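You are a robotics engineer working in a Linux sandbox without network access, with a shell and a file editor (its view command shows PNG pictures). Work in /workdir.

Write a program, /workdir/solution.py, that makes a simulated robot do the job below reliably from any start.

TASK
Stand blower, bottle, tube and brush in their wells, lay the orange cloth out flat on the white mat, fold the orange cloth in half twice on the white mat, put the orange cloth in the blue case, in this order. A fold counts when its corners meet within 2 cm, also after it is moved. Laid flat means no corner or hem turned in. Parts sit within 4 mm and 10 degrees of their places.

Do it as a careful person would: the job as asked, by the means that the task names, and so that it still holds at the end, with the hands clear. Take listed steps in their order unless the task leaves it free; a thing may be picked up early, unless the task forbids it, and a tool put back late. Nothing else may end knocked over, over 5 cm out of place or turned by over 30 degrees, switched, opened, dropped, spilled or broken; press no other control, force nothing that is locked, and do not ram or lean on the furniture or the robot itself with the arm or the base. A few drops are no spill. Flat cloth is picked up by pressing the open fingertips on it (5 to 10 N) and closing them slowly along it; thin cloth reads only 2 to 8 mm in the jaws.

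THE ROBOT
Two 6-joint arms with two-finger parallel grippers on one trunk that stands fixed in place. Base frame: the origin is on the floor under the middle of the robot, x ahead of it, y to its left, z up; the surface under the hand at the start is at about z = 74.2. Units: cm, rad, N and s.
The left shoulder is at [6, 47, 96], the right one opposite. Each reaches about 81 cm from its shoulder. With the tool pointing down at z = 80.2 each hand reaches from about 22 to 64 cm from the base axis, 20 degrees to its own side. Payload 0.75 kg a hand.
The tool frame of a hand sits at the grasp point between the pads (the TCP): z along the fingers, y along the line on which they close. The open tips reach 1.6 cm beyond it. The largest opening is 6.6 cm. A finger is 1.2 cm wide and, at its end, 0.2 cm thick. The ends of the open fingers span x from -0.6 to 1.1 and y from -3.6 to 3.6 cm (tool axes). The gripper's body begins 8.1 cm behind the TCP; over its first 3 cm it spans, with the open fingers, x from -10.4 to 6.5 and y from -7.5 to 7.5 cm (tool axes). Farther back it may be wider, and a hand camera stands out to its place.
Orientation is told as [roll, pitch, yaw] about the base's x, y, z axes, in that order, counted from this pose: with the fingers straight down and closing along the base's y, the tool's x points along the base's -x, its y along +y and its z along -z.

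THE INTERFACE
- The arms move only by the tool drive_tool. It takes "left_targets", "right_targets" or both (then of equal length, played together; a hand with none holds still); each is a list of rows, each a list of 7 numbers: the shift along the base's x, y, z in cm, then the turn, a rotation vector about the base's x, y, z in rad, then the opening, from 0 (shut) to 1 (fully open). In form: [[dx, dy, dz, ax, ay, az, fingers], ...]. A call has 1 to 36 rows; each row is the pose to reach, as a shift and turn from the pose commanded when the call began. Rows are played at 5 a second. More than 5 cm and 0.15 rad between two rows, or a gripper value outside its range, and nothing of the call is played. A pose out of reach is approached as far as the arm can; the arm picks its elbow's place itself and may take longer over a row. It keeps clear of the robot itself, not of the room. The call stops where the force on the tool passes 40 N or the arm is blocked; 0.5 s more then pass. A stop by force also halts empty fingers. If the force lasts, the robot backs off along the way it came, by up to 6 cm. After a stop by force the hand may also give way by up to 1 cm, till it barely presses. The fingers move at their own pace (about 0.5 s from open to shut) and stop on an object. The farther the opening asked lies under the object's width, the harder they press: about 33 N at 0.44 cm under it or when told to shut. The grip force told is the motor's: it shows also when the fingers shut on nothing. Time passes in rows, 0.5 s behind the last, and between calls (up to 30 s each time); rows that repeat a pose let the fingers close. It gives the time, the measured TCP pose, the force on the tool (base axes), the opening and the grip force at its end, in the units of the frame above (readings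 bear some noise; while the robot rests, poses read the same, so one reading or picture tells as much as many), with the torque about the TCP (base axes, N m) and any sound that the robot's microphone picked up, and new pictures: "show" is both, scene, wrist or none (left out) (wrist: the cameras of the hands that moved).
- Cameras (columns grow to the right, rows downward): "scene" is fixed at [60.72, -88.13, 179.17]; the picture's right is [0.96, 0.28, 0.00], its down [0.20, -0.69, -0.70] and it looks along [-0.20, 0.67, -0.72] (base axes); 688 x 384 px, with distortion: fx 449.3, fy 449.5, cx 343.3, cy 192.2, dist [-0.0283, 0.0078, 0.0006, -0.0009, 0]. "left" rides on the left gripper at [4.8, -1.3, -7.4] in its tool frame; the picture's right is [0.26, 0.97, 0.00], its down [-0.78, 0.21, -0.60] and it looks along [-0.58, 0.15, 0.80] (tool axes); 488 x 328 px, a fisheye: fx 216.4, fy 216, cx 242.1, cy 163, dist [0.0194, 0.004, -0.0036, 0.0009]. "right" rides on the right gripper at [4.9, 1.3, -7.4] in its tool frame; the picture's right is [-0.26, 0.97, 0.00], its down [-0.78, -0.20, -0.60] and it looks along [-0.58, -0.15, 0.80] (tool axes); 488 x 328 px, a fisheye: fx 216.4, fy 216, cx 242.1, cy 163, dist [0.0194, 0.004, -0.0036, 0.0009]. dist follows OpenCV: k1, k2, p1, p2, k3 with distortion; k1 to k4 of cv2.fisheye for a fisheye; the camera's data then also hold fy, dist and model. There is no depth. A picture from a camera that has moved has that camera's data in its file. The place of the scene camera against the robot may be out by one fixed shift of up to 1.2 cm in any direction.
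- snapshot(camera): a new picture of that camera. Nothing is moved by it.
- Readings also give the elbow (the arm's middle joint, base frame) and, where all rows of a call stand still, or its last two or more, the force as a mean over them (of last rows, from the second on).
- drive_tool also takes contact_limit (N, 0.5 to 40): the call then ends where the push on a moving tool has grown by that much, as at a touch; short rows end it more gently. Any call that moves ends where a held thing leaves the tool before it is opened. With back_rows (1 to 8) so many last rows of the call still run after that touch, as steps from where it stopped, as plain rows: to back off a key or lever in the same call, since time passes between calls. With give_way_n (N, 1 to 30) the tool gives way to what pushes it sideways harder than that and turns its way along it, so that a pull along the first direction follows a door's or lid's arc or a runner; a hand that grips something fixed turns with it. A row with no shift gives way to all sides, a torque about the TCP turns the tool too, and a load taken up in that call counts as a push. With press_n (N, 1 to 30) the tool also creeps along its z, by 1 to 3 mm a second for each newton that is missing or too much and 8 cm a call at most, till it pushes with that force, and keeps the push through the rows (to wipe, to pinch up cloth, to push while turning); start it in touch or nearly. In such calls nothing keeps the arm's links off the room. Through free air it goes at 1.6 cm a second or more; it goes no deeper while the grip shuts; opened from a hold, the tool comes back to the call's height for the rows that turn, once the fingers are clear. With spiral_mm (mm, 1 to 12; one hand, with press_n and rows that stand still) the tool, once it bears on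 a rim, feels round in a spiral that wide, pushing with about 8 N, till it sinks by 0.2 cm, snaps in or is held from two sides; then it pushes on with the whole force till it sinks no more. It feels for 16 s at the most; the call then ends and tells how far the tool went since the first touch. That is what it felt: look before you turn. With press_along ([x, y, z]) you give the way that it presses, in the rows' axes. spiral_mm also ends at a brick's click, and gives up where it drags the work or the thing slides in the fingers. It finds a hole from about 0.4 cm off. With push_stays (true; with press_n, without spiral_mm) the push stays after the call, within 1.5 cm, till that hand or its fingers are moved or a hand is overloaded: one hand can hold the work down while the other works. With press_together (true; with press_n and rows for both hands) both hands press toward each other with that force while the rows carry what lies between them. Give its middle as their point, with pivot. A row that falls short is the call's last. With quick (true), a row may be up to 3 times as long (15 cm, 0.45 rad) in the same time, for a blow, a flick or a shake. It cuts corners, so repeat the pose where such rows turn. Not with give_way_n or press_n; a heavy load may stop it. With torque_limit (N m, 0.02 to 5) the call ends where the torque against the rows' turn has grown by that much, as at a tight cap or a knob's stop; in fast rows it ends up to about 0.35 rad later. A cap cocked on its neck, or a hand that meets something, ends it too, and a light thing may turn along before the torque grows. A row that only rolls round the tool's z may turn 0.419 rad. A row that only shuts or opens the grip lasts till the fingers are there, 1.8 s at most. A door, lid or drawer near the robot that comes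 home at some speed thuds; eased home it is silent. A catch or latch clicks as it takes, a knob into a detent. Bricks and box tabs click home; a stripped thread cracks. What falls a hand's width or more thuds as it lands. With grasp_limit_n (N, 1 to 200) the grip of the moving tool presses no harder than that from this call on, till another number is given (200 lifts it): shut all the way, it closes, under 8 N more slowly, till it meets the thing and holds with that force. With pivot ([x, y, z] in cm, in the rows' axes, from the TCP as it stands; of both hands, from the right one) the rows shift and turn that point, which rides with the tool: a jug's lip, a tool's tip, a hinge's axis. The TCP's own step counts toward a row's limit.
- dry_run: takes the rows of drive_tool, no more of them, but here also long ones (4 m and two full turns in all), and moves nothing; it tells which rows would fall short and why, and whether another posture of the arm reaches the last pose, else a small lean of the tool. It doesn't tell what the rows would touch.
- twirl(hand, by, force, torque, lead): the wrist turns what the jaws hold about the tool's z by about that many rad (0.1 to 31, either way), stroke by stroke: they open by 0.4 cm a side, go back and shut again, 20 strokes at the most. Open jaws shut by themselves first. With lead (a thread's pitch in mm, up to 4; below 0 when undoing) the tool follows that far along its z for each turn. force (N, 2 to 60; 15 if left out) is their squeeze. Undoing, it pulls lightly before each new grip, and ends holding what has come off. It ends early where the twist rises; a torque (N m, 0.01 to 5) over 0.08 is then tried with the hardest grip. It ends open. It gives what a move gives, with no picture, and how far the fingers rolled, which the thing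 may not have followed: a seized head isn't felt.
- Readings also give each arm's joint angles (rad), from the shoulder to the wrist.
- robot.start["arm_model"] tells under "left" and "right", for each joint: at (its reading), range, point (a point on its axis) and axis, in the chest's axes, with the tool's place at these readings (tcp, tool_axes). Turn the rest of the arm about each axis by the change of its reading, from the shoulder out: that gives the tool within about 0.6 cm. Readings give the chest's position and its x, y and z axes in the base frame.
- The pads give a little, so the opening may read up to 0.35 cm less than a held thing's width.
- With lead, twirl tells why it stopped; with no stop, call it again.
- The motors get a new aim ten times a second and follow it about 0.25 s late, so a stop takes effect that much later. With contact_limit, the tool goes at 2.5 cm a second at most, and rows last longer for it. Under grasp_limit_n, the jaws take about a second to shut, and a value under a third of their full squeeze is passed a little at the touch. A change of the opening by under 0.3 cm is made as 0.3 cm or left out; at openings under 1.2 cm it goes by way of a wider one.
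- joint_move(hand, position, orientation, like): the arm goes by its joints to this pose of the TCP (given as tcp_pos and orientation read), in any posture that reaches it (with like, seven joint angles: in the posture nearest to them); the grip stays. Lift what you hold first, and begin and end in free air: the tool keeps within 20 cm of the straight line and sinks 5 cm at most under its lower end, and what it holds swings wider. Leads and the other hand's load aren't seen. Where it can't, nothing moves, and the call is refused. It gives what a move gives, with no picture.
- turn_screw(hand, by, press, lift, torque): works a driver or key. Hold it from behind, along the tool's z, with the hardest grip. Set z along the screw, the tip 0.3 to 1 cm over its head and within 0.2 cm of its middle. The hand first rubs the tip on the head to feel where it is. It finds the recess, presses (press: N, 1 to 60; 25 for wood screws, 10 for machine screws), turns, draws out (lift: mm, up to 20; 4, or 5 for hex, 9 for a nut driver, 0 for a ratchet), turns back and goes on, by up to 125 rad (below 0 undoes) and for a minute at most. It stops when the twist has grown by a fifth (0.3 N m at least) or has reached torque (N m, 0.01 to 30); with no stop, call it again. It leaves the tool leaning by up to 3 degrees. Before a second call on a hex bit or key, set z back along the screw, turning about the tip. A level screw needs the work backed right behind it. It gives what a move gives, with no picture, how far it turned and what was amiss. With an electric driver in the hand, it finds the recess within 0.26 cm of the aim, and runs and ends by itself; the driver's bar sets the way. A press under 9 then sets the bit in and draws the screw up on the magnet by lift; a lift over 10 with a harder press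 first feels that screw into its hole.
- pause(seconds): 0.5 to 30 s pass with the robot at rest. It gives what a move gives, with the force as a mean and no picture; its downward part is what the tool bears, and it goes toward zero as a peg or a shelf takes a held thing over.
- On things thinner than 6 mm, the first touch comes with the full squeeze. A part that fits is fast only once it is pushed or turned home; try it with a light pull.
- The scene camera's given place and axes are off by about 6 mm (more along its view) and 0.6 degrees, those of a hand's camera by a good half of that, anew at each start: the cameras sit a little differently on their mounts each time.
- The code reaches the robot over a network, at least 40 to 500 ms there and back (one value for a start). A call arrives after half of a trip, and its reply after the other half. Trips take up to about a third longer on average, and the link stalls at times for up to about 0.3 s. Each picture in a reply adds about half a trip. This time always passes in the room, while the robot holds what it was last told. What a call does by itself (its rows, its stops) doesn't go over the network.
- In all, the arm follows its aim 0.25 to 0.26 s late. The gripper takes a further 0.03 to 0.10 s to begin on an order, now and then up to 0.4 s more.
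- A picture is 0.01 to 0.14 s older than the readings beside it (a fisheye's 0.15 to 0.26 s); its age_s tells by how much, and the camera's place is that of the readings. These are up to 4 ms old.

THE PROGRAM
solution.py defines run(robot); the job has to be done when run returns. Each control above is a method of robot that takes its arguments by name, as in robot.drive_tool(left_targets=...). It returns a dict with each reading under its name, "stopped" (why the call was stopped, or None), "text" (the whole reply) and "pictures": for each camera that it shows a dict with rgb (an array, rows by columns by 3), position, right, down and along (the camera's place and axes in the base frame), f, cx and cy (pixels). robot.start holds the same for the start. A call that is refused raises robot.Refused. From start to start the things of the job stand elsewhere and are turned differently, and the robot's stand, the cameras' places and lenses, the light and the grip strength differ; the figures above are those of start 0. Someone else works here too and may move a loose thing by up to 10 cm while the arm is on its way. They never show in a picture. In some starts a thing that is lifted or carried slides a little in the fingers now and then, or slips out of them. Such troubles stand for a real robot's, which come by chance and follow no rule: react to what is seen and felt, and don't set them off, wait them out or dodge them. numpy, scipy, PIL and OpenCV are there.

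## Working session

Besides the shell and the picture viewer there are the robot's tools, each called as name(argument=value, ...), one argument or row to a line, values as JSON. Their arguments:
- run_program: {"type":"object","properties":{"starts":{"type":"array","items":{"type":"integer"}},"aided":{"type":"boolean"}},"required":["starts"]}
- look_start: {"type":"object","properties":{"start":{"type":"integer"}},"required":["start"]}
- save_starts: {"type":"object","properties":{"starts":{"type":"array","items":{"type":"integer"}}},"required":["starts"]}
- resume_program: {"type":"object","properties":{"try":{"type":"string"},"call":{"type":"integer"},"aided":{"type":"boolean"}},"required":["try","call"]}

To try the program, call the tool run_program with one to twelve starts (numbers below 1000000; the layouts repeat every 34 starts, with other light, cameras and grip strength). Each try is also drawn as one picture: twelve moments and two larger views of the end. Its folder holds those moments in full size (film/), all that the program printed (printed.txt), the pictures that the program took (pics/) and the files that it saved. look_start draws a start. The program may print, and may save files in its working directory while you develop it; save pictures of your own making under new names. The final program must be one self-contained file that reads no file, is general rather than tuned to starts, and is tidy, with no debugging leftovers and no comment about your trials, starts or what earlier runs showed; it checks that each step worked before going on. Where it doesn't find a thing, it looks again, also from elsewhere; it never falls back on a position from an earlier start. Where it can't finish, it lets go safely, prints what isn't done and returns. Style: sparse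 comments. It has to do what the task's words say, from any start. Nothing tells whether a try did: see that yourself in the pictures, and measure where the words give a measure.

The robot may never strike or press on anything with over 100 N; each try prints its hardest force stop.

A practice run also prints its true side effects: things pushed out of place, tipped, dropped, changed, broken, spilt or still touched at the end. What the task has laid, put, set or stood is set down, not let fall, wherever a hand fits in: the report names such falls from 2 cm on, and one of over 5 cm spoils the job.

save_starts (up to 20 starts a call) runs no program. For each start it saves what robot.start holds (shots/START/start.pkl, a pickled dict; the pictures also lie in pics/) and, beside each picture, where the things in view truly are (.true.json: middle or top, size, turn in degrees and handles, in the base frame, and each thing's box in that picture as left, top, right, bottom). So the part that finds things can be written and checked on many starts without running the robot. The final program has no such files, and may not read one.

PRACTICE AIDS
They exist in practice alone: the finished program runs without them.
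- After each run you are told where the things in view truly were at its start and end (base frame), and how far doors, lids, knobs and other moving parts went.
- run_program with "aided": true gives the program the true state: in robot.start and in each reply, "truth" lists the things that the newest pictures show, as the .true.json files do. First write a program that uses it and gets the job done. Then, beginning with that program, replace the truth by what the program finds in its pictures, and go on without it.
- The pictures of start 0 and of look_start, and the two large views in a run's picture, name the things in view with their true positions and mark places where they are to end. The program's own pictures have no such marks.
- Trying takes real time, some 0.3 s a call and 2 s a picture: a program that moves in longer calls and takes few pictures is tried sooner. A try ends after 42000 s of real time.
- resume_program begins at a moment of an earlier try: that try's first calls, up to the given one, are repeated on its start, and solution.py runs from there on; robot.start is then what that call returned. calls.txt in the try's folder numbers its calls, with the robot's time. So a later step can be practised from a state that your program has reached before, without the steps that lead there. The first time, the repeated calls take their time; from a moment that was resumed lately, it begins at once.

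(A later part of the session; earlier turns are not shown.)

```bash
cd /workdir; ls; wc -l src/*.py; cat build.sh; cat src/z_run.py src/h_job.py
```

```text
both.py
build.sh
cal1.pkl
cal1.py
cal13.pkl
cal2.py
cam0.py
cloth.py
dev.py
e1.py
e10.py
e11.py
e12.py
e13.py
e14.py
e15.py
e16.py
e17.py
e18.py
e19.py
e2.py
e20.py
e21.py
e22.py
e23.py
e24.py
e25.py
e26.py
e27.py
e28.py
e29.py
e3.py
e30.py
e31.py
e32.py
e33.py
e34.py
e35.py
e36.py
e37.py
e38.py
e39.py
e4.py
e40.py
e41.py
e5.py
e6.py
e7.py
e8.py
e9.py
full.py
kin0.py
lib.py
many.py
notes.py
pics
queue.json
runs
shots
show.sh
solution.py
src
src_bak1
src_bak2
src_bak3
src_bak4
src_bak5
start0
t.py
t2.py
t3.py
t4.py
v
   649 src/a_core.py
    90 src/b_survey.py
   217 src/c_things.py
   487 src/d_items.py
   128 src/e_outline.py
   322 src/f_cloth.py
   114 src/g_fold.py
    65 src/h_job.py
    15 src/z_run.py
  2087 total
#!/bin/bash
# usage: build.sh [experiment.py]
cd /workdir
if [ -n "$1" ]; then cat src/[a-y]_*.py dev.py "$1" > solution.py; else cat src/[a-z]_*.py | grep -v "#D$" > solution.py; fi
cat src/[a-y]_*.py dev.py > lib.py
python3 -c "import ast;ast.parse(open('solution.py').read())"


def run(robot):
    job = Job(robot)
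    try:
        job.calibrate()
        job.pack_items()
        job.pack_cloth()
        job.park(*job.arms)
    except Trouble as trouble:
        print(f"Stopped: {trouble}. Not done: {'; '.join(job.undone()) or 'nothing'}.")
        try:
            job.let_go_of_all()
        except Trouble as further:
            print(f"The hands could not be cleared: {further}.")


# ---------------------------------------------------------------- the job

ROUNDS = 45


class Job(Folder):
    def __init__(self, robot):
        super().__init__(robot)
        self.cloth_state = "not laid flat, folded or in the case"

    def pack_items(self):
        self.locate_case()
        for item in self.items:
            self.pack(item)
            log("PACKED", item.name, self.reading["t"])  #D
        self.heap = self.heap[:0]

    def next_step(self, outline, folds, last):
        """What to do with the cloth as it is seen now, and with how many sound folds that leaves it."""
        if folds and outline.is_folded(folds):
            return (self.second_fold, 2) if folds == 1 else (self.stow, 2)
        square = outline.area > 740 and outline.sides().min() > 26 and abs(wrap(outline.yaw() - self.mat.yaw)) < 0.4
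        if square and np.abs(self.mat.local(outline.points)).max() < MAT_HALF + 0.3:
            if last != self.smooth:
                return self.smooth, 0
            if outline.is_folded(0):
                return self.first_fold, 1
        return self.spread_once, 0

    def pack_cloth(self):
        """Where a step has gone wrong it is tried again, or the cloth is spread anew."""
        folds, last, stuck = 0, None, False
        for _ in range(ROUNDS):
            if folds == 2:
                self.park(self.left)
                self.locate_case()
            outline = self.see_cloth(37 - 5 * folds)
            log("   shape", folds, outline.sides(), *outline.dents(), "CALL", self.ncalls); rel(self, "   true")  #D
            if folds == 2 and self.in_case(outline) and outline.is_folded(2):
                self.cloth_state = None
                return
            step, after = (self.spread_once, 0) if stuck else self.next_step(outline, folds, last)
            log("STEP", step.__name__)  #D
            folds, stuck = min(folds, after), False
            self.cloth_state = ("not laid flat, folded or in the case", "not folded twice or in the case", "not in the case")[folds]
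            try:
                step(outline)
                folds, last = after, step
            except (Lost, OutOfReach) as trouble:
                log("LOST", repr(trouble), traceback.format_exc()[-300:] if isinstance(trouble, OutOfReach) else "")  #D
                stuck = isinstance(trouble, OutOfReach)
                self.drop_safely()
        raise Trouble("the cloth does not come right")

    def let_go_of_all(self):
        if self.held:
            self.rid_hand()
        self.drop_safely()
        self.park(*self.arms)

    def undone(self):
        missing = [f"the {item.name} is not in its well" for item in self.items if item not in self.packed]
        return missing + [f"the cloth is {self.cloth_state}"] * bool(self.cloth_state)
```

```bash
cd /workdir; cat src/f_cloth.py
```

```text
# ---------------------------------------------------------------- handling cloth

HAND_BALLS = np.array([(-8, 0, -11, 2.5), (-4, 0, -11, 2.5), (4.5, 0, -9, 2.5), (0, 5, -10.5, 2.5), (0, -5, -10.5, 2.5),
                       (0, 0, -12, 3.5), (0, 0, -18, 4), (0, 0, -4.5, 2.5), (0, 0, -1, 1.5)])


def hands_gap(first, second):
    a, b = (p + HAND_BALLS[:, :3] @ R.T for p, R in (first, second))
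    return np.min(norm(a[:, None] - b) - HAND_BALLS[:, 3] - HAND_BALLS[:, 3:])


class Grip:
    """Where the open fingertips come down on the cloth, the bearing on which they close, and how they shift meanwhile."""

    def __init__(self, point, closing, width, drift=np.zeros(3), lean=np.zeros(3), slope=0.0):
        self.point, self.closing, self.width = at_height(point, MAT_Z), closing, width
        self.drift, self.lean, self.slope = drift, lean, slope
        self.pose = None


class ClothHands(ItemHands):
    """Looks at the cloth, pinches it and lets go of it."""

    def __init__(self, robot):
        super().__init__(robot)
        self.cloth_at = self.outline = None
        self.misses = 0

    def cloth_views(self, centre, height, dip):
        """Pictures from two sides, by both hands where both get there."""
        poses = {arm: self.viewpoint(arm, centre, height, -arm.side * np.pi / 2 - bearing(centre - arm.shoulder), 0.7, dip)
                 for arm in self.arms if abs(centre[1]) < 22}
        if poses and None not in poses.values() and hands_gap(*poses.values()) > 2:
            self.move({arm: [(at_height(arm.pose[0], max(arm.pose[0][2], 86)), arm.pose[1]), pose] for arm, pose in poses.items()},
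                      dict.fromkeys(poses, 1.0), step=3.5, rest=2)
            return [self.look(arm) for arm in self.arms]
        arm = min(self.arms, key=lambda arm: norm(centre - arm.shoulder))
        return [view for swing in (0.6, -0.6) if (view := self.look_at(arm, centre, height - 5, swing + dip - 0.37))]

    def see_cloth(self, height=37.0):
        places = [self.cloth_at] + [self.mat.point(x, y) for x, y in ((-8, 35), (0, 0), (12, 35), (-5, -30))]
        for centre in [place for place in places if place is not None]:
            try:
                outline = Outline(self.cloth_views(centre, height, 0.37), centre)
                if norm((outline.centre - centre)[:2]) > 9:
                    outline = Outline(self.cloth_views(outline.centre, height, 0.37), outline.centre)
                if not outline.whole:
                    outline = Outline(outline.views + self.cloth_views(outline.centre, height, 0.62), outline.centre)
            except Lost:
                continue
            self.cloth_at, self.outline = outline.centre, outline
            note(self, outline)  #D
            return outline
        raise Trouble("the cloth is nowhere to be seen")

    def can_take(self, arm, grip):
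        pose = grip.pose = (arm.level_hand if grip.width else arm.hand)(grip.point, grip.closing, grip.lean)
        return (bool(pose) and self.room(pose) > 1 and hand_gap(pose, grip.width, self.obstacles()) > 0.5
                and arm.reaches(pose, (pose[0] + 5 * UP, pose[1])))

    def bear_down(self, rows, press=4, **options):
        """Plays rows of (shift, opening) while the fingertips press on the table."""
        targets = {arm.name + "_targets": [[*map(float, shift), 0.0, 0.0, 0.0, float(grip)] for shift, grip in steps]
                   for arm, steps in rows.items()}
        for arm, steps in rows.items():
            arm.grip = steps[-1][1]
        return self.call("drive_tool", **targets, press_n=press, press_along=[0, 0, -1], **options)["stopped"]

    def land(self, arms, press=4):
        for _ in range(5):
            before = {arm: arm.tip[2] for arm in arms}
            self.bear_down({arm: [(np.zeros(3), arm.grip)] * 4 for arm in arms}, press)
            if all(before[arm] - arm.tip[2] < 0.04 or arm.force[2] > press + 1.5 for arm in arms):
                break

    def touch_down(self, grips, press):
        """Presses the open fingertips, both bearing alike, on the cloth."""
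        tips = {arm: grip.point + abs(grip.slope) * grip.width / 2 * UP for arm, grip in grips.items()}
        axes = {arm: rot(grip.slope * heading(grip.closing - np.pi / 2)) @ grip.pose[1] for arm, grip in grips.items()}

        def above(height):
            return {arm: [(tips[arm] + height * UP - axes[arm] @ TIP, axes[arm])] for arm in grips}

        if len(grips) == 1:
            self.take_turn(*grips)
        self.move(above(10.0), dict.fromkeys(grips, 1.0), step=3)
        if any(self.outline.moved_in(self.look(arm)) for arm in grips):
            raise Lost("the cloth is not where it was")
        for _ in range(3):
            self.move(above(2.5), {arm: grip.width / FULL_OPEN for arm, grip in grips.items()}, step=2)
            self.move(above(0.5), step=1.2)
            self.land(grips, press)
            miss = {arm: at_height(arm.tip - grip.point, 0.0) for arm, grip in grips.items()}
            log("  down", *[np.r_[miss[a][:2], slope(a), a.tip[2], a.force[2]] for a in grips])  #D
            tilt = {arm: (arm.slope - grip.slope) * (grip.width > 0) for arm, grip in grips.items()}
            if all(abs(tilt[arm]) < 0.014 + 0.15 * abs(grip.slope) and norm(miss[arm]) < (0.4 if grip.width else 1.0) for arm, grip in grips.items()):
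                return
            for arm in grips:
                tips[arm] = tips[arm] - 0.8 * miss[arm]
                axes[arm] = rot(0.8 * tilt[arm] * np.cross(UP, axes[arm][:, 1])) @ axes[arm]

    def pinch(self, grips, press=4, squeeze=15, thickness=0.07):
        self.touch_down(grips, press)
        shares = np.r_[np.linspace(0, 1, 7)[1:], 1, 1]
        for _ in range(4):
            gaps = {arm: arm.opening * (arm.opening > 1.2) for arm in grips}
            stopped = self.bear_down({arm: [(s * gaps[arm] / grip.width * grip.drift, (1 - s) * gaps[arm] / FULL_OPEN) for s in shares]
                                      for arm, grip in grips.items()}, press, grasp_limit_n=squeeze)
            log("  closing", stopped, [(a.opening, self.reading[a.name + "_grasp_force"]) for a in grips])  #D
            if not stopped:
                break
        self.call("pause", seconds=1.0)
        rel(self, "  pinched")  #D
        if any(arm.opening < thickness for arm in grips):
            self.misses += 1
            self.unpinch(grips)
            raise Lost("the cloth did not come between the fingers")

    def unpinch(self, grips):
        """Opens the fingers on the table, so that they draw the pinched place smooth again."""
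        self.land(grips, 3)
        shares = np.r_[np.linspace(0, 1, 7)[1:], 1]
        rows = {}
        for arm, grip in grips.items():
            back = -rot(UP * (arm.closing - grip.closing)) @ grip.drift
            rows[arm] = [(s * back, s * grip.width / FULL_OPEN) for s in shares]
        self.bear_down(rows, 3, grasp_limit_n=200)
        self.move({arm: [(arm.pose[0] + 6 * UP, arm.pose[1])] for arm in grips}, step=1.5)

    def release(self, sweeps, leans=None):
        """Opens a little and smooths the pinched place down along each hand's sweep."""
        self.fingers(dict.fromkeys(sweeps, 0.3), grasp_limit_n=200)
        self.trace({arm: [(arm.tip + sweep + rise * UP, arm.closing) for rise in (0, 7)] for arm, sweep in sweeps.items()},
                   step=1.0, leans=leans)

    def draw(self, routes, **options):
        """Moves hands that hold cloth."""
        stopped = self.trace(routes, **options)
        if stopped or any(arm.opening < 0.04 for arm in routes):
            log("  draw", stopped, [a.opening for a in routes])  #D
            raise Lost("the cloth has slipped")

    def drop_safely(self):
        """Lays down on the mat whatever cloth is still in a hand."""
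        holding = [arm for arm in self.arms if arm.grip == 0 and arm.opening > 0.04]
        empty = [arm for arm in self.arms if arm not in holding]
        if empty:
            self.park(*empty)
            self.fingers(dict.fromkeys(empty, 1.0), grasp_limit_n=200)
        if holding:
            middle = np.mean([arm.tip for arm in holding], 0)
            place = self.mat.point(-8, 2 * sum(arm.side for arm in holding), 1.5)
            stations = at_height(middle, max(middle[2], MAT_Z + 14)), at_height(place, max(middle[2], MAT_Z + 14)), place
            self.trace({arm: [(arm.tip + station - middle, arm.closing) for station in stations] for arm in holding})
            self.release(dict.fromkeys(holding, np.zeros(3)))
            self.cloth_at = self.mat.point(-4, 0)


# ---------------------------------------------------------------- spreading the cloth

class Spreader(ClothHands):
    """Hangs the cloth by its likeliest corners and lays it down, again and again, till it lies flat."""

    def corner_grips(self, arm, outline, vertex, toward):
        """Ways to pinch a vertex. Cloth rises in a fold when the fingers close along a hem; on the bias it only shrinks."""
        width = 3.6 + 0.7 * (self.misses % 3)
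        grips = []
        for way in sorted(vertex.ways, key=lambda way: -way @ toward, reverse=self.misses % 2 == 1):
            inward = np.cross(UP, way) * np.sign(cross(vertex.outward, way))
            point = vertex.point + (width / 2 + 0.7 + 1.3 / np.tan(np.clip(vertex.angle, 0.7, 1.8))) * way + 1.3 * inward
            grips += [Grip(point, bearing(way) + flip, width, width / 2 * way) for flip in (0, np.pi)]
        for skew in np.arange(1, 13) * np.pi / 6 + np.pi / 3:
            grips.append(Grip(vertex.point - 3.4 * vertex.outward, bearing(vertex.outward) + skew, 5.2))
        for rank, grip in enumerate(grips):
            grip.rank = min(rank // 2, 3)
            if outline.depth(grip.point)[0] > 0.6 and self.case.gap(grip.point) > 4 and self.can_take(arm, grip):
                yield grip

    @staticmethod
    def twist(arm, point, closing):
        return wrap(closing - np.pi / 2 - bearing(point - arm.shoulder))

    def turns_freely(self, arm, grip, stations):
        """Whether the wrist can follow to these (point, turn)."""
        start = self.twist(arm, grip.point, grip.closing) + bearing(grip.point - arm.shoulder)
        return all(abs(start + turn - bearing(point - arm.shoulder)) < 2.65 for point, turn in [(grip.point, 0)] + stations)

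    def drape(self, outline, vertex):
        """The left hand hangs the cloth by one corner and draws it out across the mat; gives whether it could."""
        arm = self.left
        end = next((p for y in np.arange(-11, 10) if norm(((p := self.mat.point(-6, y)) - arm.shoulder)[:2]) < 66), self.mat.point(-6, 10))
        start = self.mat.point(-6, min(self.mat.local(end)[1] + 55, 47))
        turn = wrap(self.mat.yaw - np.pi / 2 - bearing(vertex.outward))
        for grip, turn in itertools.product(self.corner_grips(arm, outline, vertex, -vertex.outward), (turn, turn - 2 * np.pi * np.sign(turn))):
            early = turn - np.clip(turn, -1, 1)
            if self.turns_freely(arm, grip, [(start, early), (end, turn)]):
                break
        else:
            return False
        log("drape", outline.vertices.index(vertex), grip.rank, self.mat.local(grip.point), grip.closing, turn)  #D
        self.pinch({arm: grip})
        early, late, way = grip.closing + early, grip.closing + turn, unit(end - start)
        self.draw({arm: [(grip.point + 12 * UP, grip.closing), (start + 42 * UP, early)]}, step=2.5)
        self.cloth_at = end - 17 * way
        self.draw({arm: [(start + 4 * way + 36 * UP, early), (start + 22 * way + 25 * UP, late),
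                         (end - 7 * way + 4 * UP, late), (end + 0.6 * UP, late)]})
        self.unpinch({arm: grip})
        return True

    def lay_plan(self, outline, a, b):
        """How the left hand takes vertex a and the right hand b: grips, their turns and the way to draw; or None."""
        line = b.point - a.point
        turn = wrap(self.mat.yaw - np.pi / 2 - bearing(line))
        if abs(turn) > 1.9:
            return None
        way = -np.sign(cross(line, outline.centre - a.point))
        options = []
        for arm, vertex in zip(self.arms, (a, b)):
            own = turn + np.clip(wrap(self.mat.yaw + np.arctan2(arm.side, way) - bearing(vertex.outward) - turn), -1.2, 1.2)
            stations = [(self.mat.point(x, 11 * arm.side), own) for x in (-20, 15)]
            options.append([(grip, own) for grip in self.corner_grips(arm, outline, vertex, arm.side * line)
                            if self.turns_freely(arm, grip, stations)][:4])
        for (left, left_turn), (right, right_turn) in sorted(itertools.product(*options), key=lambda pair: pair[0][0].rank + pair[1][0].rank):
            if hands_gap(left.pose, right.pose) > 1.5:
                return {self.left: left, self.right: right}, {self.left: left_turn, self.right: right_turn}, way
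        return None

    def lay(self, grips, turns, way, taut):
        """Hangs the cloth between both hands and lays it down while drawing it away from the robot (way 1) or towards it (-1)."""
        self.pinch(grips)
        self.cloth_at = middle = self.mat.centre
        first, line = (self.left.tip + self.right.tip) / 2, self.left.tip - self.right.tip
        half, skew = norm(line) / 2, wrap(bearing(line) - np.pi / 2 - self.mat.yaw)
        # where each hand is from the held hem once the cloth hangs
        insets = {arm: 1.3 + (grip.width - 0.6) * np.cos(grip.closing + turns[arm] - self.mat.yaw) ** 2 for arm, grip in grips.items()}

        def hold(x, z, share=1.0):
            centre = at_height(first + share * (middle + x * self.mat.R[:, 0] - first), MAT_Z + z)
            across = heading(self.mat.yaw + np.pi / 2 + (1 - share) * skew)
            return {arm: (centre + arm.side * half * across - share * way * insets[arm] * self.mat.R[:, 0], grip.closing + share * turns[arm])
                    for arm, grip in grips.items()}

        def along(*places, **options):
            self.draw({arm: [place[arm] for place in places] for arm in self.arms}, **options)

        half -= 0.5
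        along(hold(0, 8, 0), hold(0, 20, 0.3), hold(0, 28, 0.65), hold(0, 33))
        while half < 17 and not taut:
            half += 0.6
            along(hold(0, 33), step=0.5)
            reached = (self.left.tip - self.right.tip) @ self.mat.R[:, 1] / 2
            pull = (self.right.force - self.left.force) @ self.mat.R[:, 1] / 2
            log("   pull", half, reached, pull)  #D
            if pull > 9 or (pull > 3 and reached < half - 0.25):
                half = reached - 0.5
                break
        log("  hang", ct(self))  #D
        ahead = middle[0]
        near, far = max(STAND_X + 4.5 - ahead, -28), min(66.5 - ahead, FAR_WALL - 9)
        start, end = (near, np.clip(near + 37, 11, 16.5)) if way > 0 else (far, max(-16.5, far - 39))
        along(hold(start, 31))
        along(*[hold(start + share * (end - start), z) for share, z in ((0.12, 27.5), (0.3, 23), (0.5, 17), (0.9, 4), (1, 0.6))])
        self.release({arm: 4.5 * arm.side * self.mat.R[:, 1] for arm in self.arms})

    def haul(self, outline):
        """Lifts the cloth by any place that a hand can take and brings it to the mat."""
        inside = outline.grid.xy[::14, ::14][outline.mask[::14, ::14]]
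        places = sorted(at_height(inside, MAT_Z), key=lambda place: norm(place - outline.centre))
        for place, arm, swing in itertools.product(places, self.arms, (0, 0.7, -0.7, 1.4, -1.4)):
            grip = Grip(place, bearing(place - arm.shoulder) + np.pi / 2 + swing, 5.0)
            if outline.depth(place)[0] > 2 and self.can_take(arm, grip) and hand_gap(grip.pose, grip.width, self.case.spheres()) > 0.5:
                log("haul", arm.name, place)  #D
                self.pinch({arm: grip}, press=7)
                self.draw({arm: [(place + 32 * UP, grip.closing)]})
                return self.drop_safely()
        raise Trouble("the cloth is out of reach")

    def stroke_start(self, arm, corner, outward, inward):
        """Where the shut fingers can come down to stroke along a hem and off its corner, or None."""
        for inset, roll, lean in itertools.product((1.6, 2.6, 3.6), (0, np.pi), (0, 0.2, 0.4)):
            start, end = (Grip(corner + inset * inward - back * outward, bearing(arm.side * outward) + roll, 0.0, lean=lean * outward)
                          for back in (5.0, -0.5))
            if self.can_take(arm, start) and self.can_take(arm, end):
                return start
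        return None

    def smooth(self, outline):
        """Both hands stroke outwards along the near and the far hem, which takes the creases out of the corners."""
        near_right, far_right, far_left, near_left = corners = outline.quad()
        for ends in ((far_left, far_right), (near_left, near_right)):
            across, inward = unit(ends[0] - ends[1]), unit(corners.mean(0) - np.mean(ends, 0))
            grips = {arm: self.stroke_start(arm, end, arm.side * across, inward) for arm, end in zip(self.arms, ends)}
            log("  stroke", [g and (g.point, g.closing) for g in grips.values()])  #D
            if all(grips.values()):
                self.touch_down(grips, 2)
                self.bear_down({arm: [(way * arm.side * across, 0.0) for way in np.linspace(0.55, 5.5, 10)] for arm in grips}, 2)
                self.move({arm: [(arm.pose[0] + 6 * UP, arm.pose[1])] for arm in grips}, step=1.5)

    def pair_score(self, outline, a, b):
        """How likely two vertices are the ends of one hem, and whether that hem is seen to lie straight."""
        line = b.point - a.point
        apart = norm(line)
        in_line = min(max(way @ line for way in a.ways), -min(way @ line for way in b.ways)) > 0.96 * apart
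        hem = in_line and abs(apart - SIDE) < 2
        beyond = np.mean(cross(line, outline.grid.xy[outline.mask] - a.point[:2]) > 0)
        score = (a.score + 0.15) * (b.score + 0.15) * np.exp(-abs(apart - SIDE) / 15 - min(beyond, 1 - beyond) / 0.25)
        return score * (3 if hem else 1) * (0.25 if apart > SIDE + 2 and outline.area > 380 else 1) * (1 if beyond > 0.5 else 2), hem

    def spread_once(self, outline):
        couples = [(a, b) for a, b in itertools.permutations(outline.vertices, 2) if norm(a.point - b.point) > 15 and outline.area > 260]
        for (score, hem), a, b in sorted([(self.pair_score(outline, a, b), a, b) for a, b in couples], key=lambda option: -option[0][0]):
            plan = self.lay_plan(outline, a, b)
            if plan:
                log("lay", outline.vertices.index(a), outline.vertices.index(b), score, hem, [g.rank for g in plan[0].values()], np.array([*plan[1].values()]), plan[2])  #D
                return self.lay(*plan, hem)
        if self.case.gap(outline.centre) > 0:
            for vertex in sorted(outline.vertices, key=lambda v: -(v.score + 0.2) * norm(v.point - outline.centre) ** 2):
                if self.drape(outline, vertex):
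                    return None
        return self.haul(outline)
```

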